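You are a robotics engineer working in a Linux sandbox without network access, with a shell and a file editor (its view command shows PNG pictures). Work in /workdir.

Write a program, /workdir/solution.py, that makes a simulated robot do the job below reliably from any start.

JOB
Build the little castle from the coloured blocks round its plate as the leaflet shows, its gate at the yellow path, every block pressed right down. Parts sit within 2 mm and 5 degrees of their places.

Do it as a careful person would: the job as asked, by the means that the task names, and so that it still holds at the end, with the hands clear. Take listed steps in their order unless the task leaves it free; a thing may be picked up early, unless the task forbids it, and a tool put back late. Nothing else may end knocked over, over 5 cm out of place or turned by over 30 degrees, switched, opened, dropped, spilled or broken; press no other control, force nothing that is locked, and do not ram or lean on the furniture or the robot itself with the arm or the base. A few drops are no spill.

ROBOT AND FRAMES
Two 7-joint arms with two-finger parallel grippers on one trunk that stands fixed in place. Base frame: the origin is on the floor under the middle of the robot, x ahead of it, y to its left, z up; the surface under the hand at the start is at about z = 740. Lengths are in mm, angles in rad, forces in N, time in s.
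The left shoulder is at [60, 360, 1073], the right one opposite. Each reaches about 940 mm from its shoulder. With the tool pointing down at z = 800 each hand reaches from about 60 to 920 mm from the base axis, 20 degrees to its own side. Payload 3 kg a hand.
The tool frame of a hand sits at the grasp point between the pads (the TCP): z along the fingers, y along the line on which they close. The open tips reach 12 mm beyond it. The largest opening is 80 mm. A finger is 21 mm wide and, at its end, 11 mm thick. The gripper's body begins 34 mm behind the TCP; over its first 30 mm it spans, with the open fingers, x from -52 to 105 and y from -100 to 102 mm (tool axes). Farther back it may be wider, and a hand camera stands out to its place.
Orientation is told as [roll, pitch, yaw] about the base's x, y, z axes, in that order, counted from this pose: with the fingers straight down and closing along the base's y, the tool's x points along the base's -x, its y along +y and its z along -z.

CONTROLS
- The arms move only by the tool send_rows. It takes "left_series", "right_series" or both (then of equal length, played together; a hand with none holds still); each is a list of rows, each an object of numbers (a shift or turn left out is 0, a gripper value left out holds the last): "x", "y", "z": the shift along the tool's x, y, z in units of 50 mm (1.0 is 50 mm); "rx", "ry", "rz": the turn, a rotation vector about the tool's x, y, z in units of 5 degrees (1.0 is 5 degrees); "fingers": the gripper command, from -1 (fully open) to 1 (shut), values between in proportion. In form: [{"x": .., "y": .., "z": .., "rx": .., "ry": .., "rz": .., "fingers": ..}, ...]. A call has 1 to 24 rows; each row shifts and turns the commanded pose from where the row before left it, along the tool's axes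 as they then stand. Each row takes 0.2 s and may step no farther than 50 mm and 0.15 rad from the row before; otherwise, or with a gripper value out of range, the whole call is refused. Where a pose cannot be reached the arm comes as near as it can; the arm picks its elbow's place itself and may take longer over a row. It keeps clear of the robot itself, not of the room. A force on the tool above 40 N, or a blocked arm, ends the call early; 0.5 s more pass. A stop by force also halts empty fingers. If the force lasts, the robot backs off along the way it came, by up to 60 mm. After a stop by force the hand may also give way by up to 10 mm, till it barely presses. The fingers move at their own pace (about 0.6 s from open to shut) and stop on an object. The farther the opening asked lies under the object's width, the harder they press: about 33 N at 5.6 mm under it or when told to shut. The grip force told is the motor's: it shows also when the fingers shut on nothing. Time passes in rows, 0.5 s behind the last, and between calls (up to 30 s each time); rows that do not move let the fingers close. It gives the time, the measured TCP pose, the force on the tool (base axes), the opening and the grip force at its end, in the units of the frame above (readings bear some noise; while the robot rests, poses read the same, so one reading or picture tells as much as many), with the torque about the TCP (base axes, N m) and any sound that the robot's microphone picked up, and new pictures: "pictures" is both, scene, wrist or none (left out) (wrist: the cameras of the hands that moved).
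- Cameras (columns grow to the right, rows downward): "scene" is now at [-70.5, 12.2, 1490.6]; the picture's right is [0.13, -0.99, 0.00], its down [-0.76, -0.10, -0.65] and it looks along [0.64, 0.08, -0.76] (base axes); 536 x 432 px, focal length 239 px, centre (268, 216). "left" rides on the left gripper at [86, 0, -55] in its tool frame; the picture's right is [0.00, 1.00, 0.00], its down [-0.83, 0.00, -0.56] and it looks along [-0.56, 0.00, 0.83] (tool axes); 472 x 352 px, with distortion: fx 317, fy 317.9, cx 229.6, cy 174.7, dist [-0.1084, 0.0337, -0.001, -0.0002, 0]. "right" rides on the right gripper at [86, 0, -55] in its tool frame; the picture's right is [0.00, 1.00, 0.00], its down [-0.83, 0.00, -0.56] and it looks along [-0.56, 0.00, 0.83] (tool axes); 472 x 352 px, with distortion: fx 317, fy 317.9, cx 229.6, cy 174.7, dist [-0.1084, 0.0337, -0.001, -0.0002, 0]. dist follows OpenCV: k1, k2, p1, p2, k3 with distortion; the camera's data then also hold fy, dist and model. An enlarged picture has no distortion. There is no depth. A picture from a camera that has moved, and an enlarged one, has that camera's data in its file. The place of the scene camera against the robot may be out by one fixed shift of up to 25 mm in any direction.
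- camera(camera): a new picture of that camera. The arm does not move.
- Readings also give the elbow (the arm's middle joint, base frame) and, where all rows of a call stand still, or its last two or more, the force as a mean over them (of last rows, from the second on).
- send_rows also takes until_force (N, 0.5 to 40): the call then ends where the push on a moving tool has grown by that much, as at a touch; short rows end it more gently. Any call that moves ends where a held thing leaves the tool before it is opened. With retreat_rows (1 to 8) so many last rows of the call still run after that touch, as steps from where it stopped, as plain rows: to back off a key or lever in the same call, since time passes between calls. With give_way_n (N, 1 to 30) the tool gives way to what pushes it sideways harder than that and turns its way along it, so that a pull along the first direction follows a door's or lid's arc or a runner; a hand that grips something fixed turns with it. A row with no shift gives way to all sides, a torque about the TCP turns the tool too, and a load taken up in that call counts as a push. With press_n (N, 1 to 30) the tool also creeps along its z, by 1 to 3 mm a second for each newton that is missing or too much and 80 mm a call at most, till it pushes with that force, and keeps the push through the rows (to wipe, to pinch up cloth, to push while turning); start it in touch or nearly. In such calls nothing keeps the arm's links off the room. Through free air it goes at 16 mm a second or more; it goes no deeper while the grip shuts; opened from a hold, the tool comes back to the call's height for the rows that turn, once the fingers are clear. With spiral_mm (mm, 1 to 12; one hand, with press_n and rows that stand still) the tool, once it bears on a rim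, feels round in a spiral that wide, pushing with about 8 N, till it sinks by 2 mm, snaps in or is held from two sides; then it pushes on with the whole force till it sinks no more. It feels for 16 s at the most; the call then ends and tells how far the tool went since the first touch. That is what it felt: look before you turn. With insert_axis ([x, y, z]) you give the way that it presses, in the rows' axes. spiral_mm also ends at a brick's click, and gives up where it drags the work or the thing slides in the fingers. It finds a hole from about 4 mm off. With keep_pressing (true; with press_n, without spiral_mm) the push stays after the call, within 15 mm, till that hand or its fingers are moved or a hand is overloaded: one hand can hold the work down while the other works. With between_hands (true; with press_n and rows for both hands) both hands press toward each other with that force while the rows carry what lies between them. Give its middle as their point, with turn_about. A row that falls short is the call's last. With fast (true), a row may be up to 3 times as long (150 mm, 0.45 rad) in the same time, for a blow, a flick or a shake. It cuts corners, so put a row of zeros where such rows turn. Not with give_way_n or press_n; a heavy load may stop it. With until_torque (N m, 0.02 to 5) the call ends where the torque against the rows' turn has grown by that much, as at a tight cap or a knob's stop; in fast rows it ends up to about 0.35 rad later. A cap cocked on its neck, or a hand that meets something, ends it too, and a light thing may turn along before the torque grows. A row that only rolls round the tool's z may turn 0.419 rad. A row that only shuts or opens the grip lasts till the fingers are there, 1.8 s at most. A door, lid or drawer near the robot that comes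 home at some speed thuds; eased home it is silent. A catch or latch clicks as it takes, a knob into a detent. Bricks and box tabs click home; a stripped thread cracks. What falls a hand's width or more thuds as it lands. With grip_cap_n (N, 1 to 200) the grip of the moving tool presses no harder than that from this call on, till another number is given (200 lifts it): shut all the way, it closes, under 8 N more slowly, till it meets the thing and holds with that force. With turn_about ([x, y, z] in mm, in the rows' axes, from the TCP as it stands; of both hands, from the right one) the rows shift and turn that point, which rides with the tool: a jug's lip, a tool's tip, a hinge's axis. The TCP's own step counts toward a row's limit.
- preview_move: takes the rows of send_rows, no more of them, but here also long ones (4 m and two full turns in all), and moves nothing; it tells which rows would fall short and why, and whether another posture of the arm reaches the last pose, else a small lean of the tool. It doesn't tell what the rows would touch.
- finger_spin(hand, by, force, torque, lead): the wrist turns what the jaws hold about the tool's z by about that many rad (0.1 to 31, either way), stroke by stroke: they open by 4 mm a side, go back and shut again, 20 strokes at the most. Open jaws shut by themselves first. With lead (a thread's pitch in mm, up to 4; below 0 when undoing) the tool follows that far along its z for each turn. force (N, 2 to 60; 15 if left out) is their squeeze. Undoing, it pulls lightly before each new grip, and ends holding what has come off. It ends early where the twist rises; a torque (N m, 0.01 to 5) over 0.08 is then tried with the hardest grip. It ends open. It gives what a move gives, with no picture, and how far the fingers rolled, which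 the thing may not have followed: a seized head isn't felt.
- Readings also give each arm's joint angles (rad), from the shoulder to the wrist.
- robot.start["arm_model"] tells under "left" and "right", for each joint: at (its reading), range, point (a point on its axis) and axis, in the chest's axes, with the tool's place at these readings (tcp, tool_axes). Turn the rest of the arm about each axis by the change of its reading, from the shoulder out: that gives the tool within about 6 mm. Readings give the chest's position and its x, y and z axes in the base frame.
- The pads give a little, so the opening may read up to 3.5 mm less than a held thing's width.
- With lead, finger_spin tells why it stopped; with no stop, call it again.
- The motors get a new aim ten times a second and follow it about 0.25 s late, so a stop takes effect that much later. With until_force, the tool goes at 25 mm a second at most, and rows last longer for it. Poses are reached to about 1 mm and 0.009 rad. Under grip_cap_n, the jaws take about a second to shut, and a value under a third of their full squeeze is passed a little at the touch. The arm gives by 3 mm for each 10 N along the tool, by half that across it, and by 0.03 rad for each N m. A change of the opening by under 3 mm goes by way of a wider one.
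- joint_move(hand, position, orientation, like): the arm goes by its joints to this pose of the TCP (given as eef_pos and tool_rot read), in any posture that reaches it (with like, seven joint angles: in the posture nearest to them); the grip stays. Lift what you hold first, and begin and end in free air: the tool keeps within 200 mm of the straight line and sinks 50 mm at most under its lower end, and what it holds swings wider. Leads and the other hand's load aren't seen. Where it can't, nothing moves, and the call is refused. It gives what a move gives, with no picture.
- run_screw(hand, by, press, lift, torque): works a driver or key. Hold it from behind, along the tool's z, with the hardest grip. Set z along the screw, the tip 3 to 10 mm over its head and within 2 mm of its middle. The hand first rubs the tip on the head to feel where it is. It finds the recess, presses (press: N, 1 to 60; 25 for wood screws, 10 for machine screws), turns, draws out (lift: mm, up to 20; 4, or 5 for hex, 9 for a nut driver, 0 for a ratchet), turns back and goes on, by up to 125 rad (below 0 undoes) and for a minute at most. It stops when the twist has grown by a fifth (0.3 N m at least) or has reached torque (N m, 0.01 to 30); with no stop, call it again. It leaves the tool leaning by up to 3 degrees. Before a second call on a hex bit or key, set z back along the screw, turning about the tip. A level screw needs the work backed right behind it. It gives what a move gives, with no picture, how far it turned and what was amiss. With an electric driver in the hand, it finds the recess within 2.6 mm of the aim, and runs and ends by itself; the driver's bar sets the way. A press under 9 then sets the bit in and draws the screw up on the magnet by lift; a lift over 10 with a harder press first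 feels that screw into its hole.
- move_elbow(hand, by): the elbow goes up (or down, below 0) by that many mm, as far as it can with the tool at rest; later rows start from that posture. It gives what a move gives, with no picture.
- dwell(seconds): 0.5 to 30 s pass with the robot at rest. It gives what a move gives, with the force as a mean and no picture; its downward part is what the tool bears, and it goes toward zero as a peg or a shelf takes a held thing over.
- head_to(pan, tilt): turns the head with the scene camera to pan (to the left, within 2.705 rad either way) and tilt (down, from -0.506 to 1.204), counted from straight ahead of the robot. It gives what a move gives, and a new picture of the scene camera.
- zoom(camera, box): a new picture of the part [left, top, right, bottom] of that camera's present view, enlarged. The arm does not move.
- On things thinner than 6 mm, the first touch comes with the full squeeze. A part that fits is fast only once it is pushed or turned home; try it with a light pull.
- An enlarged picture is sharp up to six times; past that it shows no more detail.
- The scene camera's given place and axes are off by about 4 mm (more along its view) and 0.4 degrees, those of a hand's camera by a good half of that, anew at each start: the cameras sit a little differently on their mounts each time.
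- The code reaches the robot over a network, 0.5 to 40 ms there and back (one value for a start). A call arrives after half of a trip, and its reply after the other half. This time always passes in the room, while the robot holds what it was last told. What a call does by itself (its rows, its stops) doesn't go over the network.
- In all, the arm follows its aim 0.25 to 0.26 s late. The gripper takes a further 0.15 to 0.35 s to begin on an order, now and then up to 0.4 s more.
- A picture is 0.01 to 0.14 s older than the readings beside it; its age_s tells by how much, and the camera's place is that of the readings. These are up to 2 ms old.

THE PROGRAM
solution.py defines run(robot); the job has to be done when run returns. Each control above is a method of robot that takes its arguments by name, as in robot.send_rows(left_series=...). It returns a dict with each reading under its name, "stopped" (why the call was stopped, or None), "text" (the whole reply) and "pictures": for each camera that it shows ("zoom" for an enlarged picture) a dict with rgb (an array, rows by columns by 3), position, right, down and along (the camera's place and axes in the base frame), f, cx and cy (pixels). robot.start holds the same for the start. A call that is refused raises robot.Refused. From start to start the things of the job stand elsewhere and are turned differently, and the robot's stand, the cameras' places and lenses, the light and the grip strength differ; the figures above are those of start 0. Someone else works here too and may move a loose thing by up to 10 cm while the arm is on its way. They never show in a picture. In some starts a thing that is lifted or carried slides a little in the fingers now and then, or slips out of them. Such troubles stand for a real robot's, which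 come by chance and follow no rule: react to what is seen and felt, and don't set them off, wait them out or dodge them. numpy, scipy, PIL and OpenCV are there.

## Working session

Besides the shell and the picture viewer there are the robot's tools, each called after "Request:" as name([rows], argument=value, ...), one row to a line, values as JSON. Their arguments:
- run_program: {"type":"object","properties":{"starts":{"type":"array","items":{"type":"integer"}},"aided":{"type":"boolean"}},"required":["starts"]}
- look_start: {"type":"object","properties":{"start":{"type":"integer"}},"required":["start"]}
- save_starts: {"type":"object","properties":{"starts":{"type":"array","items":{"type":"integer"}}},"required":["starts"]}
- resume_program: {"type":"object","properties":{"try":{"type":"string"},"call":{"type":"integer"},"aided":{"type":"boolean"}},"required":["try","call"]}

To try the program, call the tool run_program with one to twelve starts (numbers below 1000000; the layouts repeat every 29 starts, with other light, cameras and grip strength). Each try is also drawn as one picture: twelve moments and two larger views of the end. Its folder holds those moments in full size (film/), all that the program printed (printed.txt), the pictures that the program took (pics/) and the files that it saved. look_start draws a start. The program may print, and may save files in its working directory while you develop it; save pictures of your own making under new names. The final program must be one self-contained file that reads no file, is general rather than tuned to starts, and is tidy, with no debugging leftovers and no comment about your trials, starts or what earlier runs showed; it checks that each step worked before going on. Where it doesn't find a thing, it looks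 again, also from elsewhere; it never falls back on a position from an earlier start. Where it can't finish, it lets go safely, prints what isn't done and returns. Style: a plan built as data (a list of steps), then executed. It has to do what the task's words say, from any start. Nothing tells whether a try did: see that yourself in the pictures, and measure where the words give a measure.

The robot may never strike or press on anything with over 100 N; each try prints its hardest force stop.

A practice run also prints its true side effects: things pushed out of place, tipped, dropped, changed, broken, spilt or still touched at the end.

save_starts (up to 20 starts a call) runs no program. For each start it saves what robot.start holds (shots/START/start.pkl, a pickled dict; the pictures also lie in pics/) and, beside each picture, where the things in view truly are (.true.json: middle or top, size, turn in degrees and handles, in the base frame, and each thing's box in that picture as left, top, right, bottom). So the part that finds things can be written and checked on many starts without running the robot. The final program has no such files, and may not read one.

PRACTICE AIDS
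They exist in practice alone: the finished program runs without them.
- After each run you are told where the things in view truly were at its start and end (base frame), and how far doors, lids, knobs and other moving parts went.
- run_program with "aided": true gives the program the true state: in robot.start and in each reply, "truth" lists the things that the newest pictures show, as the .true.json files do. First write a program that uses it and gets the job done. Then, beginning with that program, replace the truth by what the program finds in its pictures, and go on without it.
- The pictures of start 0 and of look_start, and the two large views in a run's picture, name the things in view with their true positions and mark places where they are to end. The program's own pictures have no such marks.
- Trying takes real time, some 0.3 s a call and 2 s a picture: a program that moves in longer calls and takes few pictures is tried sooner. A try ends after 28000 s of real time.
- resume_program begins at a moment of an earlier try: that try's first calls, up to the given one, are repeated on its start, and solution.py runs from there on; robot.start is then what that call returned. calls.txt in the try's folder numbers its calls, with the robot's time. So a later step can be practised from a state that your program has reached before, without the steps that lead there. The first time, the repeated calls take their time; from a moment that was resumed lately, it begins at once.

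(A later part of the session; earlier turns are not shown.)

```bash
cd /workdir && cat src/e_build.py
```

```text
# ---------------------------------------------------------------- choosing moves

# An arm takes a block with the tool at grasp (in the block's frame), its fingers this far open
# beforehand, and brings it to the pose goal.
Move = namedtuple("Move", "arm block grasp opening goal")


def symmetries(studs):
    return [spin((0, 0, quarter * np.pi / 2)) for quarter in (range(4) if studs == 1 else (0, 2))]


def width_across(block, grasp):
    return np.abs(grasp[:3, 1]) @ (2 * half_length(block.studs), WIDTH, HEIGHT)


def crowding(arm, pose, gap, obstacles):
    """How tight the way down to a pose is; infinite if it is blocked or out of reach."""
    if not (arm.reaches(pose) and arm.reaches(backed(pose, HOVER))):
        return np.inf
    gaps = np.min([obstacles.gaps(arm.spheres(backed(pose, height), gap)) for height in (0, 15, 40)], 0)
    wrist = arm.wrist(pose)
    strain = max(wrist.stretch - 660, 0) + 60 * max(abs(wrist.roll) - 2, 0) + 100 * max(0.2 - wrist.bend, 0)
    return (np.maximum(14 - gaps, 0) ** 2).sum() + strain if gaps.min() > 2 else np.inf


def rate_grasp(site, arm, block, grasp, obstacles):
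    """The cost of a grasp, and the opening of the fingers with which it is least."""
    grip = block.pose @ grasp
    openings = {min(width_across(block, grasp) + 2 * margin, OPEN) for margin in (4, 7, 12)}
    cost, opening = min((crowding(arm, grip, opening, obstacles), opening) for opening in openings)
    bumps = sum(distance < 12 and angle < 0.25 for distance, angle in (apart(grip, bump) for bump in site.bumps))
    return cost + 500 * bumps if bumps < 2 else np.inf, opening


def direct_moves(site, block, seat, blocks):
    """The (cost, move) pairs that take an upright block straight to its seat among these blocks."""
    moves = []
    offsets = [offset for offset in (0, 8, -8, 16, -16, 30, -30) if abs(offset) < half_length(block.studs) - 14]
    for arm in site.arms if block.standing() else []:
        obstacles = site.obstacles(arm, blocks)
        for offset, symmetry in itertools.product(offsets, symmetries(block.studs)):
            grasp = symmetry @ frame((offset, 0, GRIP_HEIGHT), pointing_down(0, 0, 0))
            at_block, opening = rate_grasp(site, arm, block, grasp, obstacles)
            for goal in [seat.pose @ other for other in symmetries(block.studs) if at_block < np.inf]:
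                turning = abs(arm.angles(block.pose @ grasp)[1] - arm.angles(goal @ grasp)[1])
                cost = at_block + crowding(arm, goal @ grasp, WIDTH + 10, obstacles) + offset ** 2 / 3 + 5 * turning
                if cost < np.inf:
                    moves.append((cost, Move(arm, block, grasp, opening, goal)))
    return moves


def stays_handy(site, block, others):
    """Whether a block can go straight to the last seat of its kind when the castle has grown that far."""
    last = max(number for number, slot in enumerate(PLAN) if kind(slot) == kind(block))
    castle = [site.seat(slot) for slot in PLAN[len(site.built):last]]
    return bool(direct_moves(site, block, site.seat(PLAN[last]), castle + others + [block]))


def feasible(site, move):
    """Whether there is a clear way for a move that the arm can follow."""
    arm = move.arm
    grip, release = move.block.pose @ move.grasp, move.goal @ move.grasp
    there = site.route(arm, arm.aim, backed(grip, HOVER), move.opening)
    onward = site.route(arm, backed(grip, HOVER), lifted(release, HOVER), move.opening)
    return there is not None and onward is not None and arm.can_follow(there + [grip] + onward + [release])


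def cheapest(moves, count):
    return sorted((pair for pair in moves if pair[0] < np.inf), key=lambda pair: pair[0])[:count]


def first_feasible(site, moves):
    for _, move in cheapest(moves, 12):
        site.park([other for other in site.arms if other is not move.arm])
        if feasible(site, move):
            return move
    return None


@lru_cache(None)
def any_grasps(studs):
    """Grasps from all sides on each pair of faces that the fingers can span."""
    end = half_length(studs) - 12
    spots = {0: [(0, y, z) for y in (-8, 0, 8) for z in (8, 20, 32)] if studs <= 2 else [],
             1: [(x, 0, z) for x in (0, end, -end) for z in (8, 20, 32)],
             2: [(x, y, HEIGHT / 2) for x in stud_places(studs) for y in (-3, 3)]}
    grasps = []
    for axis, sign, angle in itertools.product(range(3), (1, -1), np.radians(np.arange(0, 360, 7.5))):
        closing = sign * np.eye(3)[axis]
        along = turn(closing * angle) @ np.eye(3)[axis - 1]
        rotation = np.c_[np.cross(closing, along), closing, along]
        grasps += [frame(spot - PAD_CENTRE * along, rotation) for spot in spots[axis]]
    return grasps


def free_spots(site, others, near):
    """Places on the table with room around them, the best first."""
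    plate = transform(site.plate, corners((-PLATE_HALF[0], -PLATE_HALF[1], 0), (*PLATE_HALF, 0)))[:, :2]
    hull = cv2.convexHull(np.vstack([plate, *site.ground]).astype(np.float32))
    grid = Map(hull.min((0, 1)), hull.max((0, 1)), 20.0)
    points = np.array([point for point in grid.points(TABLE_Z + 5).reshape(-1, 3)
                       if cv2.pointPolygonTest(hull, tuple(point[:2]), True) > 10])
    room = Boxes(site.fixtures()[1:] + [box for other in others for box in other.boxes()]).distance(points)
    merit = np.minimum(room, 85) - 0.06 * np.linalg.norm(points - near, axis=1)
    spots = []
    for point in points[room > 30][np.argsort(-merit[room > 30])]:
        if all(np.linalg.norm(point - spot) > 50 for spot in spots):
            spots.append(point)
    return spots[:14]


def set_downs(site, moves, rest, near, choosy):
    """Spot by spot, the (cost, move) pairs that complete moves of one arm and block by resting it there.

    If choosy, only so that an upright block stays handy.
    """
    arm, block = moves[0][1][:2]
    others = [other for other in site.loose if other is not block]
    for spot in free_spots(site, others, near):
        options = []
        for yaw in np.radians(np.arange(0, 360, 30)):
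            placed = block.at(level(*spot[:2], 0, yaw) @ rest)
            if site.obstacles(arm, others).distances(transform(placed.pose, block_points(block.studs)))[1:].min() < 15:
                continue
            obstacles = site.obstacles(arm, others + [placed])
            rated = [(cost + crowding(arm, placed.pose @ move.grasp, release_gap(block, move.grasp), obstacles),
                      move._replace(goal=placed.pose)) for cost, move in moves]
            rated = cheapest(rated, 12)
            if rated and not (choosy and placed.standing() and not stays_handy(site, placed, others)):
                options += rated
        if options:
            yield options


def release_gap(block, grasp):
    return min(width_across(block, grasp) + 12, OPEN)


def relay(site, block, rests):
    """A move that puts a block down on a free spot, resting in the first of these ways that can be had."""
    arms = sorted(site.arms, key=lambda arm: np.linalg.norm(block.centre() - arm.shoulder))
    for rest, arm in itertools.product(rests, arms):
        obstacles, moves = site.obstacles(arm), []
        for grasp in any_grasps(block.studs):
            lean = max(lean_of(block.pose @ grasp), lean_of(rest @ grasp))
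            if lean < 1.1:
                cost, opening = rate_grasp(site, arm, block, grasp, obstacles)
                cost += 60 * lean ** 2 + np.linalg.norm(grasp[:3, 3] - (0, 0, COURSE / 2))
                moves.append((cost, Move(arm, block, grasp, opening, None)))
        moves = cheapest(moves, 20)
        for options in set_downs(site, moves, rest, block.centre(), True) if moves else []:
            move = first_feasible(site, options)
            if move:
                return move
    return None


def rescue(site):
    """A move that stands a fallen block up, or takes one away from where the growing castle would hem it in."""
    plate = Boxes(site.fixtures()[1:2])
    for block in site.loose:
        move = None
        if not block.standing():
            move = relay(site, block, resting(block.studs))
        elif plate.distance(block.centre()[None])[0] < 110 and not stays_handy(site, block, []):
            move = relay(site, block, resting(block.studs)[:1])
        if move:
            return move
    return None


def choose_move(site, seat):
    """The next move toward filling a seat, and whether it is the one that fills it."""
    blocks = [block for block in site.loose if kind(block) == kind(seat)]
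    if not blocks:
        raise Mishap("no such block is to be seen")
    side = np.sign(round(transform(inverse(site.plate), seat.centre())[1])) * site.plate[:3, 1]
    move = first_feasible(site, [(cost - side @ block.centre(), move) for block in blocks
                                 for cost, move in direct_moves(site, block, seat, site.loose)])
    if move:
        return move, True
    blocks.sort(key=lambda block: -side @ block.centre())
    for block in blocks + [other for block in blocks for other in site.neighbours(block)]:
        move = relay(site, block, resting(block.studs)[:1]) if block.standing() else None
        if move:
            return move, False
    raise Mishap("the hands can't get at the block")


# ---------------------------------------------------------------- making moves

def let_go(arm, opening, height=HOVER):
    arm.fingers(opening)
    arm.load = None
    arm.move(backed(arm.aim, height))


def pick(site, move):
    arm, block = move.arm, move.block
    site.travel(arm, backed(block.pose @ move.grasp, HOVER), move.opening)
    site.confirm(block, arm.look())
    grip = block.pose @ move.grasp
    arm.move(backed(grip, 50))
    arm.trim(backed(grip, 50), 1.0)
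    if arm.feel(way_in(grip), [(50, 5)], 6):
        site.bumps.append(grip)
        let_go(arm, move.opening)
        raise Mishap("the fingers met something on their way down")
    arm.fingers(0)
    if not -3.5 < arm.gap - width_across(block, move.grasp) < 1.5:
        let_go(arm, move.opening)
        raise Mishap("the fingers did not close on the block")
    site.loose.remove(block)
    arm.load = block.at(frame((inverse(arm.tool) @ grip)[:3, 3] * (1, 0, 1)) @ inverse(move.grasp))
    arm.move(backed(arm.aim, HOVER))


def measure_load(arm):
    """Find how the block sits in the fingers. Gives whether that worked."""
    load = fit_held(arm.load, arm.look())
    arm.load = load or arm.load
    return load is not None


def put_down(site, arm, goal):
    """Set the load on the table."""
    site.travel(arm, lifted(goal @ inverse(arm.load.pose), HOVER))
    measure_load(arm)
    arm.move(lifted(goal @ inverse(arm.load.pose), 50))
    if not arm.feel(DOWN, [(42, 5), (20, 1.25)], 4):
        raise Mishap("the table is not where it should be")
    placed = arm.load.at(goal)
    as_planned = apart(arm.tool @ arm.load.pose, goal)[0] < 6
    let_go(arm, min(arm.gap + 12, OPEN))
    site.loose.append(placed)
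    if not as_planned:
        raise Mishap("the block came down on something")


def shy_of_neighbours(site, seat):
    """A small shift that takes a block clear of those that it will touch in its course."""
    shift = np.zeros(3)
    points = transform(seat.pose, block_points(seat.studs))
    for other in site.built:
        body = Boxes(other.boxes()[:1])
        for way in np.vstack([site.plate[:3, :2].T, -site.plate[:3, :2].T]):
            beside = abs(other.pose[2, 3] - seat.pose[2, 3]) < 5 and body.distance(points).min() < 2
            shift += 3.5 * way * (beside and body.distance(points + 3.5 * way).min() > 3.5)
    return shift


def press_on(site, arm, seat):
    """Press the load onto the studs of its seat, trying a little to either end if it rides on them."""
    site.travel(arm, lifted(seat.pose @ inverse(arm.load.pose), HOVER))
    shy = frame(shy_of_neighbours(site, seat))
    for offset in (0, 0, 2.5, -2.5):
        if not measure_load(arm):
            raise Mishap("the block is not in the fingers as it should be")
        seated = seat.pose @ inverse(arm.load.pose) @ frame((offset, 0, 0))
        arm.move(lifted(shy @ seated, 62))
        if not arm.feel(DOWN, [(37, 5)], 6):
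            arm.trim(lifted(seated, 25), 0.5)
            arm.feel(DOWN, [(21, 2.6), (17, 1.25)], PRESS_FORCE)
        if 6 < arm.tool[2, 3] - seated[2, 3] < 14:
            arm.feel(DOWN, [(24, 1.25)], FIRM_FORCE)
        height = arm.tool[2, 3] - seated[2, 3]
        if height < 9:
            return
        arm.move(lifted(arm.aim, HOVER - height))
    raise Mishap("the block does not go onto its studs")


def tamp(site):
    """Press on the newest block's end studs with the shut fingers, and check by their height that it is right down."""
    seat = site.built[-1]
    tools = [seat.pose @ symmetry @ frame((0, 0, HEIGHT + FINGER_REACH), pointing_down(0, 0, 0))
             for symmetry in symmetries(seat.studs)]
    arm, tool = min(itertools.product(site.arms, tools), key=lambda pair: (
        not pair[0].reaches(pair[1], 6), np.dot(apart(pair[0].aim, pair[1]), (1, 100))))
    if apart(arm.aim, tool)[0] > 60:
        site.travel(arm, lifted(tool, 45))
    for force in (PRESS_FORCE + 6, FIRM_FORCE):
        heights = []
        for place in sorted(set(stud_places(seat.studs)[[0, -1]])):
            top = frame(place * seat.pose[:3, 0]) @ tool
            arm.move(lifted(top, 14), 0)
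            arm.feel(DOWN, [(9, 3), (20, 1.25)], force)
            heights.append(arm.tool[2, 3] - top[2, 3])
            arm.move(lifted(top, 20))
        if max(heights) < 1:
            break
    arm.move(lifted(tool, 45), WIDTH + 10)
    if np.abs(heights).max() > 1.8:
        site.built.pop()
        raise Mishap("the block does not sit right down in its place")
    return heights


def carry_out(site, move, final):
    pick(site, move)
    if final:
        seat = move.block.at(move.goal)
        press_on(site, move.arm, seat)
        site.built.append(seat)
        let_go(move.arm, WIDTH + 10, 60)
    else:
        put_down(site, move.arm, move.goal)


def free_hand(site, arm):
    """Back a hand off, and set down whatever it still holds."""
    if arm.tool[2, 3] < arm.rest[2, 3] - 50:
        arm.send(arm.way(arm.aim, lifted(arm.aim, 40), 10, 1))
    if arm.load is not None and arm.gap < WIDTH - 8:
        arm.load = None
    if arm.load is not None:
        moves = [(0, Move(arm, arm.load, inverse(arm.load.pose), arm.gap, None))]
        for rest in resting(arm.load.studs):
            for options in set_downs(site, moves, rest, arm.tool[:3, 3], False):
                return put_down(site, arm, cheapest(options, 1)[0][1].goal)
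        raise Mishap("there is no place to set the block down")


def prepare(site):
    """See to it that the hands are free and that the table is known."""
    if not site.surveyed:
        for arm in site.arms:
            free_hand(site, arm)
        if not site.calibrated:
            site.find_plate()
        site.survey()


def fill(site, slot):
    """Fill the next slot, with whatever moves that takes."""
    before = len(site.built)
    for _ in range(ATTEMPTS):
        try:
            prepare(site)
            if len(site.built) == before:
                move = rescue(site)
                carry_out(site, *((move, False) if move else choose_move(site, site.seat(slot))))
            if len(site.built) > before:
                tamp(site)
                return True
        except (Mishap, site.robot.Refused) as error:
            print("Step %d, %s: %s." % (slot.step, describe(slot), error))
            site.surveyed = False
    return False


def describe(slot):
    return "%s %d-stud block" % (COLOURS[slot.colour], slot.studs)


def clear_hands(site):
    for arm in site.arms:
        try:
            free_hand(site, arm)
            site.park([arm])
        except (Mishap, site.robot.Refused) as error:
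            print("The %s hand is not at its rest: %s." % (arm.name, error))


def run(robot):
    site = Site(robot)
    undone = list(itertools.dropwhile(lambda slot: fill(site, slot), PLAN))
    clear_hands(site)
    for slot in undone:
        print("Not done: step %d, %s." % (slot.step, describe(slot)))
```

```bash
cd /workdir && cat src/dev.py src/dropper.py; cat tmp/ed.py tmp/show.sh tmp/t13.py tmp/t16.py tmp/plan.py; ls runs | tail -30
```

```text
# ======== DEV HARNESS ========
import pickle, time, traceback, sys
np.set_printoptions(precision=2, suppress=True, linewidth=200)
LOG = []
import builtins
TXT = []
def print(*a, **k):
    line = " ".join(map(str, a)); TXT.append(line)
    if line.startswith(("DONE", "Traceback", "The", "SUMMARY")): builtins.print(line)

class Recorder:
    def __init__(self, robot):
        self._r = robot; self.start = robot.start; self.Refused = robot.Refused; self.n = 0; self.seen = []; self.truth = robot.start.get("truth"); self.last = robot.start
        LOG.append(("start", {}, robot.start))
    def __getattr__(self, name):
        f = getattr(self._r, name)
        def call(**kw):
            self.n += 1
            try:
                r = f(**kw)
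            except self.Refused as e:
                print("   #%d %s REFUSED %s" % (self.n, name, e)); LOG.append((name, kw, str(e))); raise
            LOG.append((name, kw, r))
            if r.get("truth"): self.truth = r["truth"]; self.seen += [t for t in r["truth"] if t not in self.seen]
            if name == "joint_move": print("   #%d joint_move %s -> %s %s" % (self.n, kw["hand"], r[kw["hand"] + "_joint angles"], r["stopped"]))
            if name == "preview_move" and "fall short" in r["text"]: print("   #%d preview: %s" % (self.n, r["text"][:400]))
            if name == "send_rows":
                self.last = r
                h = "left" if "left_series" in kw else "right"
                odd = r["stopped"] or "out of reach" in r["text"] or "sound" in r["text"].lower() or "heard" in r["text"].lower()
                opts = {k: v for k, v in kw.items() if not k.endswith("_series")}
                if odd or opts or VERBOSE:
                    print("   #%d t=%.1f %s %d rows %s -> %s %s F=%s gap %.1f elbow z %.0f | %s" % (self.n, r["t"], h, len(kw[h + "_series"]), opts or "", np.array(r[h + "_eef_pos"]), np.round(r[h + "_tool_rot"], 3).tolist(), np.array(r[h + "_force"]), r[h + "_finger_gap"], r[h + "_elbow"][2], (r["stopped"] or "").replace("the force on the tool changed by as much as was asked; the commanded pose now lies on the row's line, as far along as the tool got", "touch")))
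                    extra = [l for l in r["text"].split("\n") if not l.startswith(("t:", "left_", "right_", "chest", "head"))]
                    extra = [l for l in extra if "joints allow" not in l and l != r["stopped"]]
                    if odd and extra: print("      text:", " / ".join(extra)[:400])
            return r
        return call
VERBOSE = False
REC = None

def bs(b):
    return "%s%d c=%s yaw %.1f%s" % (COLOURS[b.colour], b.studs, b.centre().round(1), np.degrees(heading(b.pose)), "" if b.pose[2, 2] > 0.999 else " tilt %.0f z=%s" % (np.degrees(np.arccos(b.pose[2, 2])), b.pose[:3, 2]))

def vs_truth(b):
    t = REC.truth
    if not t: return ""
    things = t["things"] if isinstance(t, dict) else t
    things = [x for x in things if "centre" in x]
    if not things: return ""
    x = min(things, key=lambda x: np.linalg.norm(np.array(x["centre"]) - b.centre()))
    per = 90 if b.studs == 1 else 180
    return " | truth %s d=%s dyaw %.1f tilt %s" % (x["name"][:5], (b.centre() - x["centre"]).round(1), (np.degrees(heading(b.pose)) - x.get("yaw", 0) + per / 2) % per - per / 2, x.get("tilt"))

def hook(owner, name, after=None, before=None):
    g = globals()
    f = g[name] if owner is None else getattr(owner, name)
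    def w(*a, **k):
        t0 = time.process_time()
        if before: before(*a, **k)
        try:
            r = f(*a, **k)
        except Mishap as e:
            print("  !! #%d %s: %s" % (REC.n, name, e)); raise
        if after: after(r, time.process_time() - t0, *a, **k)
        return r
    if owner is None: g[name] = w
    else: setattr(owner, name, w)

def _cal(r, dt, albums, plate):
    print("calibrate %.1fs views %s plate %s yaw %.2f (rough %s %.1f)" % (dt, [len(a) for a in albums], r[0][:3, 3], np.degrees(heading(r[0])), plate[:3, 3], np.degrees(heading(plate))))
    for m in r[1]:
        d = inverse(NOMINAL_MOUNT) @ m; print("   mount", d[:3, 3], np.degrees(turn_vector(d[:3, :3])))
hook(None, "calibrate", _cal)
def _sur(r, dt, site):
    print("#%d survey %.1fs: %d loose, leaflet %s yaw %.1f" % (REC.n, dt, len(site.loose), site.leaflet[:3, 3], np.degrees(heading(site.leaflet))))
    for b in site.loose:
        if not site.built or not b.standing(): print("     ", bs(b))
def _sur2(r, dt, site):
    _sur(r, dt, site)
    for t in REC.seen:
        if "stud" in t["name"] and not any(np.linalg.norm(b.centre() - t["centre"]) < 4 and b.pose[2, 2] > 0.99 for b in site.loose + site.built): print("      TRUE ODD", t)
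hook(Site, "survey", _sur2, lambda site: REC.seen.clear())
_old = {}
hook(Site, "confirm", lambda r, dt, site, b, p: print("  #%d confirm %s moved %s%s" % (REC.n, bs(b), (b.centre() - _old["c"]).round(1), vs_truth(b))), lambda site, b, p: _old.update(c=b.centre()))
def _mv(r, dt, site, seat):
    m = r[0]
    print(" #%d move %.1fs %s %s %s grasp %s lean %.0f open %.0f -> %s" % (REC.n, dt, "FINAL" if r[1] else "RELAY", m.arm.name, bs(m.block), m.grasp[:3, 3], np.degrees(np.arccos(np.clip(-(m.block.pose @ m.grasp)[2, 2], -1, 1))), m.opening, bs(m.block.at(m.goal))))
hook(None, "choose_move", _mv)
def _ml(r, dt, arm):
    d = arm.load.pose @ inverse(_old["l"])
    print("  #%d load %s shift %s pitch %.1f%s" % (REC.n, r, d[:3, 3], np.degrees(turn_vector(d[:3, :3])[1]), vs_truth(arm.load.at(arm.tool @ arm.load.pose))))
hook(None, "measure_load", _ml, lambda arm: _old.update(l=arm.load.pose))
hook(None, "fill", None, lambda site, slot: print("== #%d t=%.0f" % (REC.n, REC.last["t"]), slot))
hook(None, "tamp", lambda r, dt, *a: print("  #%d tamp %s" % (REC.n, np.round(r, 1))))
for _n in ("pick", "press_on", "put_down"): hook(None, _n)
def _rs(m, dt, site):
    if m or dt > 5: print(" #%d rescue %.1fs %s" % (REC.n, dt, m and "%s %s grasp %s lean %.0f open %.0f -> %s" % (m.arm.name, bs(m.block), m.grasp[:3, 3], np.degrees(lean_of(m.block.pose @ m.grasp)), m.opening, bs(m.block.at(m.goal)))))
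hook(None, "rescue", _rs)
hook(Site, "doubtful", lambda r, dt, *a: r and print("   doubtful:", [bs(b) for b in r]))
hook(None, "spot_stray", lambda r, dt, g, c, *a: print("   #%d spot %s %.1fs %s" % (REC.n, COLOURS[c], dt, r)))
hook(None, "fit_stray", lambda r, dt, c, sizes, pt, pics, *a: print("   #%d stray %.1fs %d views %s" % (REC.n, dt, len(pics), r and bs(r) + vs_truth(r))))
def _lg(arm, *a):
    if arm.load is not None: print("  #%d release %s" % (REC.n, bs(arm.load.at(arm.tool @ arm.load.pose))))
hook(None, "let_go", None, _lg)

_run = run
def run(robot):
    global REC
    REC = Recorder(robot)
    t0 = time.time()
    try:
        _run(REC)
    except Exception:
        print(traceback.format_exc())
    print("SUMMARY mishaps %d, not done %d" % (sum(l.startswith("Step") for l in TXT), sum(l.startswith("Not") for l in TXT)))
    print("DONE calls %d sim %.0f s real %.0f s cpu %.0f s" % (REC.n, REC.last["t"], time.time() - t0, time.process_time()))
    if type(robot).__name__ != "Offline":
        open("dev.txt", "w").write("\n".join(TXT) + "\n")
        def strip(r):
            return r if isinstance(r, str) else {**r, "pictures": {k: {a: b for a, b in v.items() if a != "rgb"} for k, v in (r.get("pictures") or {}).items()}}
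        pickle.dump([(n, kw, strip(r)) for n, kw, r in LOG], open("log.pkl", "wb"))

_press_on = press_on
_drops = {"n": 0, "done": set()}
def press_on(site, arm, seat):
    rng = _drops.setdefault("rng", np.random.default_rng(int(abs(REC.start["left_eef_pos"][0] * 1000 + REC.start["right_eef_pos"][1] * 77))))
    k = len(site.built)
    if k not in _drops["done"] and rng.random() < DROP_P:
        _drops["done"].add(k)
        tool = seat.pose @ inverse(arm.load.pose)
        top = max([b.pose[2, 3] + HEIGHT for b in site.built] + [800])
        for _ in range(20):
            at = transform(site.plate, (rng.uniform(-60, 130), rng.uniform(-190, 190), 0))
            goal = frame((at[0], at[1], top + 60 + rng.uniform(0, 30)), tool[:3, :3])
            if arm.reaches(goal): break
        site.travel(arm, goal)
        way = (tool[:3, 3] - goal[:3, 3]) * (1, 1, 0)
        print("  #%d DROP %s%d at %s (plate %s)" % (REC.n, COLOURS[seat.colour], seat.studs, goal[:3, 3], transform(inverse(site.plate), goal[:3, 3])))
        arm.send([frame(way / np.linalg.norm(way) * d) @ goal for d in (15, 35, 55, 70)], OPEN)
        arm.load = None
        raise Mishap("dropped")
    _drops["done"].add(k)
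    return _press_on(site, arm, seat)
DROP_P = 0.4
A,B,C,D,E=['/workdir/src/%s.py'%n for n in('a_head','b_vision','c_arm','d_world','e_build')]
DEV='/workdir/src/dev.py'
def sub(path, old, new, count=1):
    s=open(path).read()
    assert s.count(old)>=1, (path, old)
    if count==1: assert s.count(old)==1, (path, old, s.count(old))
    open(path,'w').write(s.replace(old,new))
def cut(path, start, end, new):
    s=open(path).read()
    a=s.index(start); b=s.index(end,a) if end else len(s)
    open(path,'w').write(s[:a]+new+s[b:])
#!/bin/bash
# show.sh run [from-pattern] : condensed log
grep -v "^   #[0-9]* t=.*rows {'until\|joint_move\|mount\|^      [a-z]*[0-9] c=.*yaw [-0-9.]*$\|load True shift\|^  !!" /workdir/runs/$1/dev.txt | sed "s/'name': //; s/-stud castle block//; s/'size': \[[^]]*\], //; s/the commanded pose is now the measured one//" | cut -c1-${2:-210}
from off import *
from t3 import site_for
def first(run):
    log=load(run); pl,m=calib(log); sh=shots(log)
    return log,pl,m,sh
if __name__=='__main__':
  for run in sys.argv[1:]:
    log,pl,m,sh=first(run)
    ps=[pic(s,m) for s in sh[9:17]]
    leaf=find_leaflet(ps,pl); s=site_for(pl,leaf)
    grid=Map(pl[:2,3]-(280,680),pl[:2,3]+(480,680),3.0)
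    t=time.time(); s.loose=find_blocks(ps,grid,Boxes(s.fixtures()),[])
    fl=[]
    for b in s.loose:
        a=match(b,best_views(ps,b.centre()),[o for o in s.loose if o is not b]); fl.append(1-a.fill+a.spill)
    print(run,len(s.loose),dict(s.missing()),np.sort(fl)[::-1][:5].round(3),'%.1fs'%(time.time()-t),flush=True)
    g=Map(pl[:2,3]-(280,680),pl[:2,3]+(480,680),6.0); t=time.time()
    print('   phantom',[raw('spot_stray')(g,c,ps,s.known(s.loose)) for c in COLOURS],'%.1fs'%(time.time()-t))
from t13 import *
class R: pass
rows=[]
for run in glob.glob('/workdir/runs/019_*')+glob.glob('/workdir/runs/016_*'):
    log=pickle.load(open(run+'/log.pkl','rb')); r0=R(); r0.start=log[0][2]
    arms={h:Arm(r0,h) for h in('left','right')}
    for name,kw,r in log:
        if name!='send_rows' or isinstance(r,str): continue
        h='left' if 'left_series' in kw else 'right'; a=arms[h]; a.read(r); w=a.wrist(a.tool); q=a.joints
        rows.append((lean_of(a.tool),q[2],q[4],q[5],w.bend,w.roll,a.side*q[6]+a.side*np.pi/4,w.stretch,a.reaches(a.tool,6),q[3]))
rows=np.array(rows)
for lo,hi in((0,.05),(.05,.4),(.4,.7),(.7,1.5)):
    m=rows[(rows[:,0]>=lo)&(rows[:,0]<hi)]; e=m[:,5]-m[:,6]
    d=np.sqrt(326.6**2+392.8**2+2*326.6*392.8*np.cos(m[:,9]-0.467))
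    print(lo,len(m),'roll err pct',np.percentile(abs(e),[50,90,99,100]),'stretch err',np.percentile(m[:,7]-d,[1,50,99]),'bend min',np.percentile(m[:,4],[0,1,10]),'unreach',(m[:,8]==0).sum(), 'q7 max',abs(m[:,6]).max())
for run in ('019_start29','019_start32','019_start37','019_start39','019_start40','019_start47','016_start5','016_start15','016_start1','016_start12'):
    log,pl,m,sh=first(run); ps=[pic(s,m) for s in sh[9:17]]
    h=find_table(ps,Map(pl[:2,3]-(280,680),pl[:2,3]+(480,680),6.0))[:,0]-pl[:2,3]
    print(run,h.min(0),h.max(0),cv2.contourArea(h.astype(np.float32))/1e6)
from off import *
import sys, json
ORDER=[(BLUE,3),(BLUE,3),(RED,3),(RED,3),(YELLOW,2),(YELLOW,2),(GREEN,1),(GREEN,1),(GREEN,2),(GREEN,2),(RED,4),(BLUE,2),(BLUE,2),(YELLOW,1),(YELLOW,1),(YELLOW,2),(RED,1)]
class Rb:
    Refused=KeyError
    def __init__(s,n): s.start=pickle.load(open(f'/workdir/shots/{n}/start.pkl','rb'))
    def preview_move(s,**k): return {'text':''}
def make(n):
    r=Rb(n); site=Site(r)
    th=json.load(open(f'/workdir/shots/{n}/pics/000_scene.true.json'))['things']
    site.loose=[Block(c,k,level(*t['centre'][:2],740,np.radians(t['yaw']))) for (c,k),t in zip(ORDER,th)]
    p=spot_plate(Picture(r.start['pictures']['scene']),(200,-700),(950,700))
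    if p is None: return None
    x=round((p[0,3]-488.3)/50)*50+488.3; y=round((p[1,3]+10)/50)*50-10
    site.plate=level(x,y,749,0); site.leaflet=level(x+312,y,742,0); site.rough=p
    site.ground=[b.centre()[:2] for b in site.loose]
    for a in site.arms: a.aim=a.tool=a.rest
    site.park=lambda arms:[setattr(a,'aim',a.rest) for a in arms]
    return site
def mingap(site,m):
    ob=site.obstacles(m.arm); pose=m.block.pose@m.grasp
    g=np.min([ob.gaps(m.arm.spheres(lifted(pose,h),m.opening)) for h in (0,15,40)],0)
    return g.min()
if __name__=='__main__':
  for n in map(int,sys.argv[1].split(',')):
    site=make(n)
    if site is None: print(n,'no plate'); continue
    out=[]; t0=time.time(); gaps=[]
    for slot in PLAN[:-1]:
        for k in range(12):
            t=time.time()
            try:
                m=raw('rescue')(site); tag='rescue'
                m,final=(m,False) if m else raw('choose_move')(site,site.seat(slot))
            except Mishap as e:
                out.append(f'FAIL {describe(slot)} {e}'); m=None; break
            g=mingap(site,m); gaps.append(g)
            site.loose.remove(m.block); m.arm.aim=lifted(m.goal@m.grasp,75)
            if final: site.built.append(m.block.at(m.goal)); break
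            site.loose.append(m.block.at(m.goal))
            out.append(f"{slot.step}:{COLOURS[m.block.colour]}{m.block.studs}@{transform(inverse(site.plate),m.block.centre())[:2].round()} lean {np.degrees(lean_of(m.block.pose@m.grasp)):.0f} gap {g:.0f} {time.time()-t:.0f}s")
        if m is None: break
    print(n,site.plate[:2,3],site.rough[:2,3],f'{time.time()-t0:.0f}s gaps',np.sort(gaps)[:4].round(1),' | '.join(out),flush=True)
012_start11
013_start0
014_start0
014_start11
014_start15
014_start19
014_start3
014_start4
015_start0
015_start11
016_start0
016_start1
016_start10
016_start11
016_start12
016_start15
016_start17
016_start18
016_start2
016_start3
016_start5
016_start8
017_start2
018_start0
019_start29
019_start32
019_start37
019_start39
019_start40
019_start47
```

```bash
cd /workdir && for r in runs/016_*; do echo "$r: $(grep SUMMARY $r/dev.txt) $(grep -c 'load True' $r/dev.txt)"; grep "^Step" $r/dev.txt | sort | uniq -c | sort -rn | head -4; done; cat tmp/off.py
```

```text
runs/016_start0: SUMMARY mishaps 2, not done 0 22
      1 Step 6, red 4-stud block: stopped in row 1 (right hand): the held thing left the tool; the commanded pose is now the measured one.
      1 Step 3, red 3-stud block: stopped in row 14 (left hand): the held thing left the tool; the commanded pose is now the measured one.
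runs/016_start1: SUMMARY mishaps 0, not done 0 19
runs/016_start10: SUMMARY mishaps 13, not done 2 16
     12 Step 8, yellow 1-stud block: the fingers met something on their way down.
      1 Step 2, blue 3-stud block: the block is not where it was.
runs/016_start11: SUMMARY mishaps 2, not done 0 23
      1 Step 8, yellow 2-stud block: stopped in row 11 (left hand): the held thing left the tool; the commanded pose is now the measured one.
      1 Step 2, blue 3-stud block: stopped in row 1 (left hand): the held thing left the tool; the commanded pose is now the measured one.
runs/016_start12: SUMMARY mishaps 0, not done 0 19
runs/016_start15: SUMMARY mishaps 0, not done 0 19
runs/016_start17: SUMMARY mishaps 0, not done 0 21
runs/016_start18: SUMMARY mishaps 4, not done 0 21
      1 Step 8, yellow 2-stud block: the fingers met something on their way down.
      1 Step 7, blue 2-stud block: stopped in row 5 (left hand): the held thing left the tool; the commanded pose is now the measured one.
      1 Step 7, blue 2-stud block: stopped in row 2 (left hand): the held thing left the tool; the commanded pose is now the measured one.
      1 Step 4, yellow 2-stud block: the block is not where it was.
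runs/016_start2: SUMMARY mishaps 0, not done 0 17
runs/016_start3: SUMMARY mishaps 14, not done 15 61
     11 Step 3, red 3-stud block: the block does not go onto its studs.
      1 Step 3, red 3-stud block: a pose is out of reach.
      1 Step 2, blue 3-stud block: the fingers met something on their way down.
      1 Step 2, blue 3-stud block: the block is not where it was.
runs/016_start5: SUMMARY mishaps 1, not done 0 20
      1 Step 7, blue 2-stud block: the block is not where it was.
runs/016_start8: SUMMARY mishaps 12, not done 5 15
     12 Step 7, blue 2-stud block: the fingers met something on their way down.
"""offline helpers: load a run's log"""
import sys, pickle, glob, time; sys.path.insert(0,'/workdir')
import solution as S
from solution import *
from PIL import Image
class FakeArm: pass
def load(run):
    d=glob.glob(f'/workdir/runs/{run}' if isinstance(run,str) else f'/workdir/runs/{run:03d}_*')[0]
    log=pickle.load(open(d+'/log.pkl','rb'))
    files={}
    for f in sorted(glob.glob(d+'/pics/*.png'),key=lambda f:int(f.split('/')[-1].split('_')[0])): files.setdefault(f.split('_')[-1][:-4],[]).append(f)
    for name,kw,r in log:
        if isinstance(r,str): continue
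        for k,v in r['pictures'].items():
            v['file']=files[k].pop(0); v['rgb']=np.array(Image.open(v['file']).convert('RGB'))
    return log
def shots(log, mounts=None):
    """[(n, name, data, tool, gap, truth)]"""
    out=[]; last=log[0][2]
    for n,(name,kw,r) in enumerate(log):
        if isinstance(r,str): continue
        if 'left_eef_pos' in r and name!='preview_move': last=r
        if name=='camera' and kw['camera']!='scene':
            h=kw['camera']
            out.append((n,h,r['pictures'][h],frame(last[h+'_eef_pos'],pointing_down(*last[h+'_tool_rot'])),last[h+'_finger_gap'],r.get('truth')))
    return out
def pic(s, mounts):
    a=FakeArm(); a.tool=s[3]; a.gap=s[4]; a.mount=mounts[s[1]]
    p=Picture(s[2],a); p.n=s[0]; p.hand=s[1]; p.truth=s[5]; p.gap=s[4]
    return p
def calib(log):
    sh=shots(log); nom={'left':NOMINAL_MOUNT,'right':NOMINAL_MOUNT}
    p0=pic(sh[0],nom)
    sc=[r for nm,kw,r in log if nm=='head_to'][-1]
    rough=spot_plate(Picture(sc['pictures']['scene']),(200,-700),(950,700))
    pl=spot_plate(p0,rough[:2,3]-260,rough[:2,3]+260)
    al=[[pic(s,nom) for s in sh[1:9] if s[1]==h] for h in ('left','right')]
    pl,m=S.calibrate.__closure__[2].cell_contents(al,pl) if False else raw('calibrate')(al,pl)
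    return pl,dict(zip(('left','right'),m))
def raw(name):
    f=getattr(S,name)
    while getattr(f,'__closure__',None):
        c=[x.cell_contents for x in f.__closure__ if callable(x.cell_contents) and getattr(x.cell_contents,'__name__','')==name]
        if not c: break
        f=c[0]
    return f
PAL=np.array([(150,120,90),(200,200,200),(255,0,0),(0,200,0),(0,0,255),(255,255,0),(0,0,0)],np.uint8)
def draw(p, blocks=(), scale=1, labels=False):
    im=PAL[p.labels] if labels else p.rgb.clip(0,255).astype(np.uint8)
    im=cv2.resize(im,None,fx=scale,fy=scale,interpolation=cv2.INTER_NEAREST if labels else cv2.INTER_CUBIC)
    for b in blocks:
        sh,pose=(b.shape,b.pose) if hasattr(b,'shape') else b
        _,px,_=p.outline(sh,inverse(p.camera)@pose)
        for u,v in (px+0.5)*scale:
            if 0<=u<im.shape[1] and 0<=v<im.shape[0]: cv2.circle(im,(int(u),int(v)),1 if scale>1 else 0,(255,0,255),-1)
    cv2.putText(im,str(getattr(p,'n','')),(4,16),0,0.6,(255,255,255),2)
    return im
def mosaic(ims, cols, path='/workdir/tmp/m.png'):
    h=max(i.shape[0] for i in ims); w=max(i.shape[1] for i in ims)
    rows=-(-len(ims)//cols); out=np.zeros((rows*h,cols*w,3),np.uint8)
    for k,i in enumerate(ims): out[k//cols*h:k//cols*h+i.shape[0],k%cols*w:k%cols*w+i.shape[1]]=i
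    Image.fromarray(out).save(path)
import json
def files(run):
    """shots from the picture files alone (camera's own pose)"""
    out=[]
    for f in sorted(glob.glob(f'/workdir/runs/{run}/pics/*.png')):
        n,h=f.split('/')[-1][:-4].split('_')
        if int(n)==0 or h not in('left','right'): continue
        d=json.load(open(f[:-3]+'json')); d['rgb']=np.array(Image.open(f).convert('RGB'))
        R=np.c_[d['right'],d['down'],d['along']]; u,_,vt=np.linalg.svd(R)
        out.append((int(n),h,d,frame(d['position'],u@vt)@inverse(NOMINAL_MOUNT),80,None))
    return out
def calib_files(sh, xy):
    nom={'left':NOMINAL_MOUNT,'right':NOMINAL_MOUNT}
    al=[[pic(s,nom) for s in sh[1:9] if s[1]==h] for h in ('left','right')]
    pl,m=raw('calibrate')(al,level(*xy,749,0))
    return pl,dict(zip(('left','right'),m))
PLATES={0:(488,40),3:(488,-160),4:(588,-60),11:(588,-60),15:(588,-10),19:(588,-110)}
import builtins; print=builtins.print
```

```bash
cd /workdir && for r in runs/019_*; do echo "$r: $(grep SUMMARY $r/dev.txt)"; grep "DROP\|stray \|rescue\|^Step\|RELAY" $r/dev.txt | cut -c1-220 | awk '!s[substr($0,index($0,$2))]++' | head -14; done
```

```text
runs/019_start29: SUMMARY mishaps 16, not done 16
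 #53 rescue 15.0s left blue2 c=[630.2 153.3 769. ] yaw 86.4 grasp [ 0.   0.  35.5] lean 0 open 56 -> blue2 c=[663.5 182.2 769. ] yaw 180.0
 #70 rescue 13.7s right yellow1 c=[608.8 -95.5 769. ] yaw 161.9 grasp [-4.51  0.   35.47] lean 8 open 56 -> yellow1 c=[ 603.5 -177.8  769. ] yaw -150.0
  #121 DROP blue3 at [577.01 152.76 887.2 ] (plate [ 88.49 112.97 138.14])
Step 2, blue 3-stud block: dropped.
   #155 stray 4.5s 5 views blue3 c=[646.7 102.8 756. ] yaw 108.3 tilt 90 z=[-0.95 -0.31  0.  ] | truth three d=[-0.3  0.8  0. ] dyaw 0.3 tilt 90
 #155 rescue 5.8s None
 #156 move 17.8s RELAY left blue2 c=[663.7 183.3 769. ] yaw -0.5 grasp [20.55  0.   35.5 ] lean 0 open 56 -> blue2 c=[683.5 242.2 769. ] yaw 0.0
 #168 rescue 6.1s None
 #169 move 16.3s RELAY left blue2 c=[669.3  15.7 769. ] yaw 48.6 grasp [-20.55   0.    35.5 ] lean 0 open 56 -> blue2 c=[483.5 362.2 769. ] yaw 60.0
 #186 move 16.2s RELAY left yellow2 c=[743.3 102.4 769. ] yaw 81.9 grasp [ 0.    0.46 35.47] lean 8 open 80 -> yellow2 c=[683.5 342.2 769. ] yaw -30.0
 #202 rescue 1.6s left blue3 c=[646.7 102.8 756. ] yaw 108.3 tilt 90 z=[-0.95 -0.31  0.  ] grasp [-34.75  -6.03  29.  ] lean 30 open 80 -> blue3 c=[675.7  97.7 789. ] yaw -150.0 tilt 90 z=[-0.87 -0.5   0.  ]
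Step 2, blue 3-stud block: stopped in row 4 (left hand): the held thing left the tool; the commanded pose is now the measured one.
   #240 stray 5.3s 5 views blue3 c=[649.6 100.3 756. ] yaw -71.7 tilt 90 z=[-0.95 -0.31  0.  ] | truth three d=[-0.4  0.3  0. ] dyaw 0.3 tilt 90
 #241 rescue 4.3s left blue3 c=[649.6 100.3 756. ] yaw -71.7 tilt 90 z=[-0.95 -0.31  0.  ] grasp [34.75  6.03 29.  ] lean 30 open 80 -> blue3 c=[675.7  97.7 789. ] yaw 30.0 tilt 90 z=[-0.87 -0.5   0.  ]
runs/019_start32: SUMMARY mishaps 21, not done 7
 #52 rescue 13.8s right blue2 c=[ 681.1 -168.5  769. ] yaw 90.6 grasp [ 0.   -0.46 35.47] lean 7 open 80 -> blue2 c=[ 651.8 -273.   769. ] yaw -150.0
 #69 rescue 15.4s right yellow2 c=[644.6 -57.6 769. ] yaw 91.6 grasp [-0.   0.  35.5] lean 0 open 56 -> yellow2 c=[651.8 -53.  769. ] yaw 30.0
 #82 rescue 18.1s right yellow1 c=[ 598.7 -351.2  769. ] yaw 77.6 grasp [ 0.   0.  35.5] lean 0 open 56 -> yellow1 c=[ 591.8 -373.   769. ] yaw -150.0
Step 2, blue 3-stud block: stopped in row 3 (right hand): the held thing left the tool; the commanded pose is now the measured one.
Step 2, blue 3-stud block: the block is not where it was.
   #159 stray 5.1s 5 views blue3 c=[ 560.5 -524.6  756. ] yaw -141.2 tilt 90 z=[ 0.63 -0.78  0.  ] | truth three d=[0.5 0.4 0. ] dyaw -0.2 tilt 90
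 #159 rescue 7.1s None
 #163 move 10.3s RELAY left blue3 c=[724.9  76.7 769. ] yaw 23.2 grasp [-37.51   0.    35.47] lean 7 open 56 -> blue3 c=[691.6  67.  769. ] yaw 0.0
 #176 rescue 5.7s None
 #202 rescue 5.0s None
 #205 move 17.3s RELAY right green2 c=[ 513.6 -483.2  769. ] yaw 125.8 grasp [-0.   0.  35.5] lean 0 open 56 -> green2 c=[691.6  67.  769. ] yaw 90.0
 #221 rescue 3.9s right blue3 c=[ 560.5 -524.6  756. ] yaw -141.2 tilt 90 z=[ 0.63 -0.78  0.  ] grasp [34.75 -6.03 29.  ] lean 30 open 80 -> blue3 c=[ 582.6 -553.   789. ] yaw 0.0 tilt 90 z=[-1.  0.  0.]
 #238 rescue 7.2s right blue3 c=[ 582.6 -553.   789. ] yaw 0.0 tilt 90 z=[-1.  0.  0.] grasp [39.52  0.   34.47] lean 45 open 56 -> blue3 c=[ 591.6 -553.   769. ] yaw -90.0
  #489 DROP red4 at [ 573.08 -251.78  932.87] (plate [ 84.55 -92.08 183.9 ])
runs/019_start37: SUMMARY mishaps 22, not done 14
 #52 rescue 16.5s right blue2 c=[376.2 -11.7 769. ] yaw 84.2 grasp [-0.   0.  35.5] lean 0 open 56 -> blue2 c=[636.2 -10.5 769. ] yaw 150.0
 #69 rescue 13.4s right blue2 c=[ 605.6 -258.9  769. ] yaw 79.2 grasp [ 0.  -8.  35.5] lean 0 open 80 -> blue2 c=[ 636.2 -250.5  769. ] yaw 60.0
 #88 rescue 25.3s left yellow1 c=[451.3  30.7 769. ] yaw 158.1 grasp [ 0.  -8.  35.5] lean 0 open 56 -> yellow1 c=[556.2 129.5 769. ] yaw 180.0
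Step 2, blue 3-stud block: the block is not where it was.
  #195 DROP red3 at [579.21 -69.88 873.09] (plate [ 90.79  90.2  124.05])
Step 3, red 3-stud block: dropped.
Step 3, red 3-stud block: the block is not where it was.
runs/019_start39: SUMMARY mishaps 1, not done 16
 #52 rescue 13.0s right yellow2 c=[ 495.3 -276.6  769. ] yaw 153.1 grasp [-0.   0.  35.5] lean 0 open 56 -> yellow2 c=[ 534.6 -328.8  769. ] yaw 90.0
 #66 rescue 15.6s right yellow1 c=[ 692.1 -287.2  769. ] yaw 173.6 grasp [ 0.   0.  35.5] lean 0 open 56 -> yellow1 c=[ 734.6 -368.8  769. ] yaw -150.0
  #89 DROP blue3 at [621.38  59.3  886.9 ] (plate [ 32.56 169.4  137.83])
Step 2, blue 3-stud block: dropped.
   #121 stray 3.8s 5 views blue3 c=[634.8  94.  756. ] yaw -160.1 tilt 90 z=[-0.34  0.94  0.  ] | truth three d=[-0.2 -0.   0. ] dyaw -0.1 tilt 90
 #121 rescue 10.2s None
 #149 rescue 11.3s None
 #152 move 19.0s RELAY left green1 c=[560.8  76.6 769. ] yaw 140.7 grasp [ 0.   8.  35.5] lean 0 open 56 -> green1 c=[514.6 130.9 769. ] yaw 150.0
 #166 rescue 9.9s None
 #167 move 13.7s RELAY left green2 c=[679.6 184.9 769. ] yaw 84.9 grasp [ 0.   0.  35.5] lean 0 open 56 -> green2 c=[734.6 190.9 769. ] yaw 60.0
 #180 rescue 13.7s None
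 #181 move 17.0s RELAY left blue2 c=[597.9 177.8 769. ] yaw 118.8 grasp [ 0.   0.  35.5] lean 0 open 56 -> blue2 c=[594.6 190.9 769. ] yaw 30.0
 #194 rescue 8.3s None
 #195 move 14.1s RELAY left green2 c=[734.6 190.9 769. ] yaw 60.0 grasp [ 0.   0.  35.5] lean 0 open 56 -> green2 c=[734.6 190.9 769. ] yaw 60.0
runs/019_start40: SUMMARY mishaps 22, not done 11
 #52 rescue 13.5s right red1 c=[ 677.5 -235.1  769. ] yaw -161.6 grasp [ 4.05  0.   35.5 ] lean 0 open 56 -> red1 c=[ 694.5 -301.9  769. ] yaw -60.0
 #67 rescue 11.0s left blue2 c=[602.6 132.1 769. ] yaw 114.1 grasp [-21.01   0.    35.47] lean 8 open 56 -> blue2 c=[834.5 158.1 769. ] yaw 0.0
 #86 rescue 12.9s right yellow1 c=[ 602.8 -239.2  769. ] yaw -112.9 grasp [ 4.05  0.   35.5 ] lean 0 open 56 -> yellow1 c=[ 654.5 -381.9  769. ] yaw -90.0
 #231 move 4.9s RELAY right green1 c=[ 821.5 -112.4  769. ] yaw 114.0 grasp [ 0.    8.46 35.47] lean 8 open 56 -> green1 c=[ 794.5 -161.9  769. ] yaw 150.0
Step 4, green 1-stud block: the fingers did not close on the block.
Step 4, green 1-stud block: it found no way there; nothing moved.
  #327 DROP yellow2 at [ 575.69 -148.06  933.37] (plate [-12.3  -88.14 184.24])
Step 4, yellow 2-stud block: dropped.
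Step 4, yellow 2-stud block: the block is not where it was.
runs/019_start47: SUMMARY mishaps 3, not done 12
 #54 rescue 16.4s left blue2 c=[464.8 137.2 769. ] yaw 98.7 grasp [ 0.   0.  35.5] lean 0 open 56 -> blue2 c=[435. 160. 769.] yaw 120.0
 #67 rescue 17.3s left yellow2 c=[547.4 106.6 769. ] yaw 94.0 grasp [ 0.   0.  35.5] lean 0 open 56 -> yellow2 c=[615.  80. 769.] yaw 60.0
 #81 rescue 9.7s right yellow2 c=[ 345.1 -233.4  769. ] yaw -2.6 grasp [21.01  0.   35.47] lean 8 open 56 -> yellow2 c=[ 355. -300.  769.] yaw 0.0
Step 2, blue 3-stud block: the block is not where it was.
Step 3, red 3-stud block: the fingers met something on their way down.
  #285 DROP green1 at [495.22  45.81 932.62] (plate [ 56.74 105.75 183.65])
Step 4, green 1-stud block: dropped.
   #319 stray 4.2s 5 views green1 c=[561.8 -84.3 756. ] yaw -125.7 tilt 90 z=[-0.58 -0.81  0.  ] | truth one-s d=[-0.2 -0.3  0. ] dyaw -0.7 tilt 90
 #322 rescue 20.2s left green1 c=[561.8 -84.3 756. ] yaw -125.7 tilt 90 z=[-0.58 -0.81  0.  ] grasp [-7.43  0.   20.91] lean 15 open 40 -> green1 c=[619.3 192.  756. ] yaw -60.0 tilt 90 z=[ 0.5  -0.87  0.  ]
 #339 rescue 12.3s left green1 c=[619.3 192.  756. ] yaw -60.0 tilt 90 z=[ 0.5  -0.87  0.  ] grasp [-7.52  0.   20.46] lean 8 open 56 -> green1 c=[619.3 192.  756. ] yaw -60.0 tilt 90 z=[ 0.5  -0.87  0.  ]
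 #352 rescue 13.6s left green1 c=[619.3 192.  756. ] yaw -60.0 tilt 90 z=[ 0.5  -0.87  0.  ] grasp [-7.52  0.   20.46] lean 8 open 56 -> green1 c=[619.3 192.  756. ] yaw -60.0 tilt 90 z=[ 0.5  -0.87  0.  ]
 #365 rescue 13.1s left green1 c=[619.3 192.  756. ] yaw -60.0 tilt 90 z=[ 0.5  -0.87  0.  ] grasp [-7.52  0.   20.46] lean 8 open 56 -> green1 c=[619.3 192.  756. ] yaw -60.0 tilt 90 z=[ 0.5  -0.87  0.  ]
 #378 rescue 17.1s left green1 c=[619.3 192.  756. ] yaw -60.0 tilt 90 z=[ 0.5  -0.87  0.  ] grasp [-7.52  0.   20.46] lean 8 open 56 -> green1 c=[619.3 192.  756. ] yaw -60.0 tilt 90 z=[ 0.5  -0.87  0.  ]
 #391 rescue 13.7s left green1 c=[619.3 192.  756. ] yaw -60.0 tilt 90 z=[ 0.5  -0.87  0.  ] grasp [-7.52  0.   20.46] lean 8 open 56 -> green1 c=[619.3 192.  756. ] yaw -60.0 tilt 90 z=[ 0.5  -0.87  0.  ]
```

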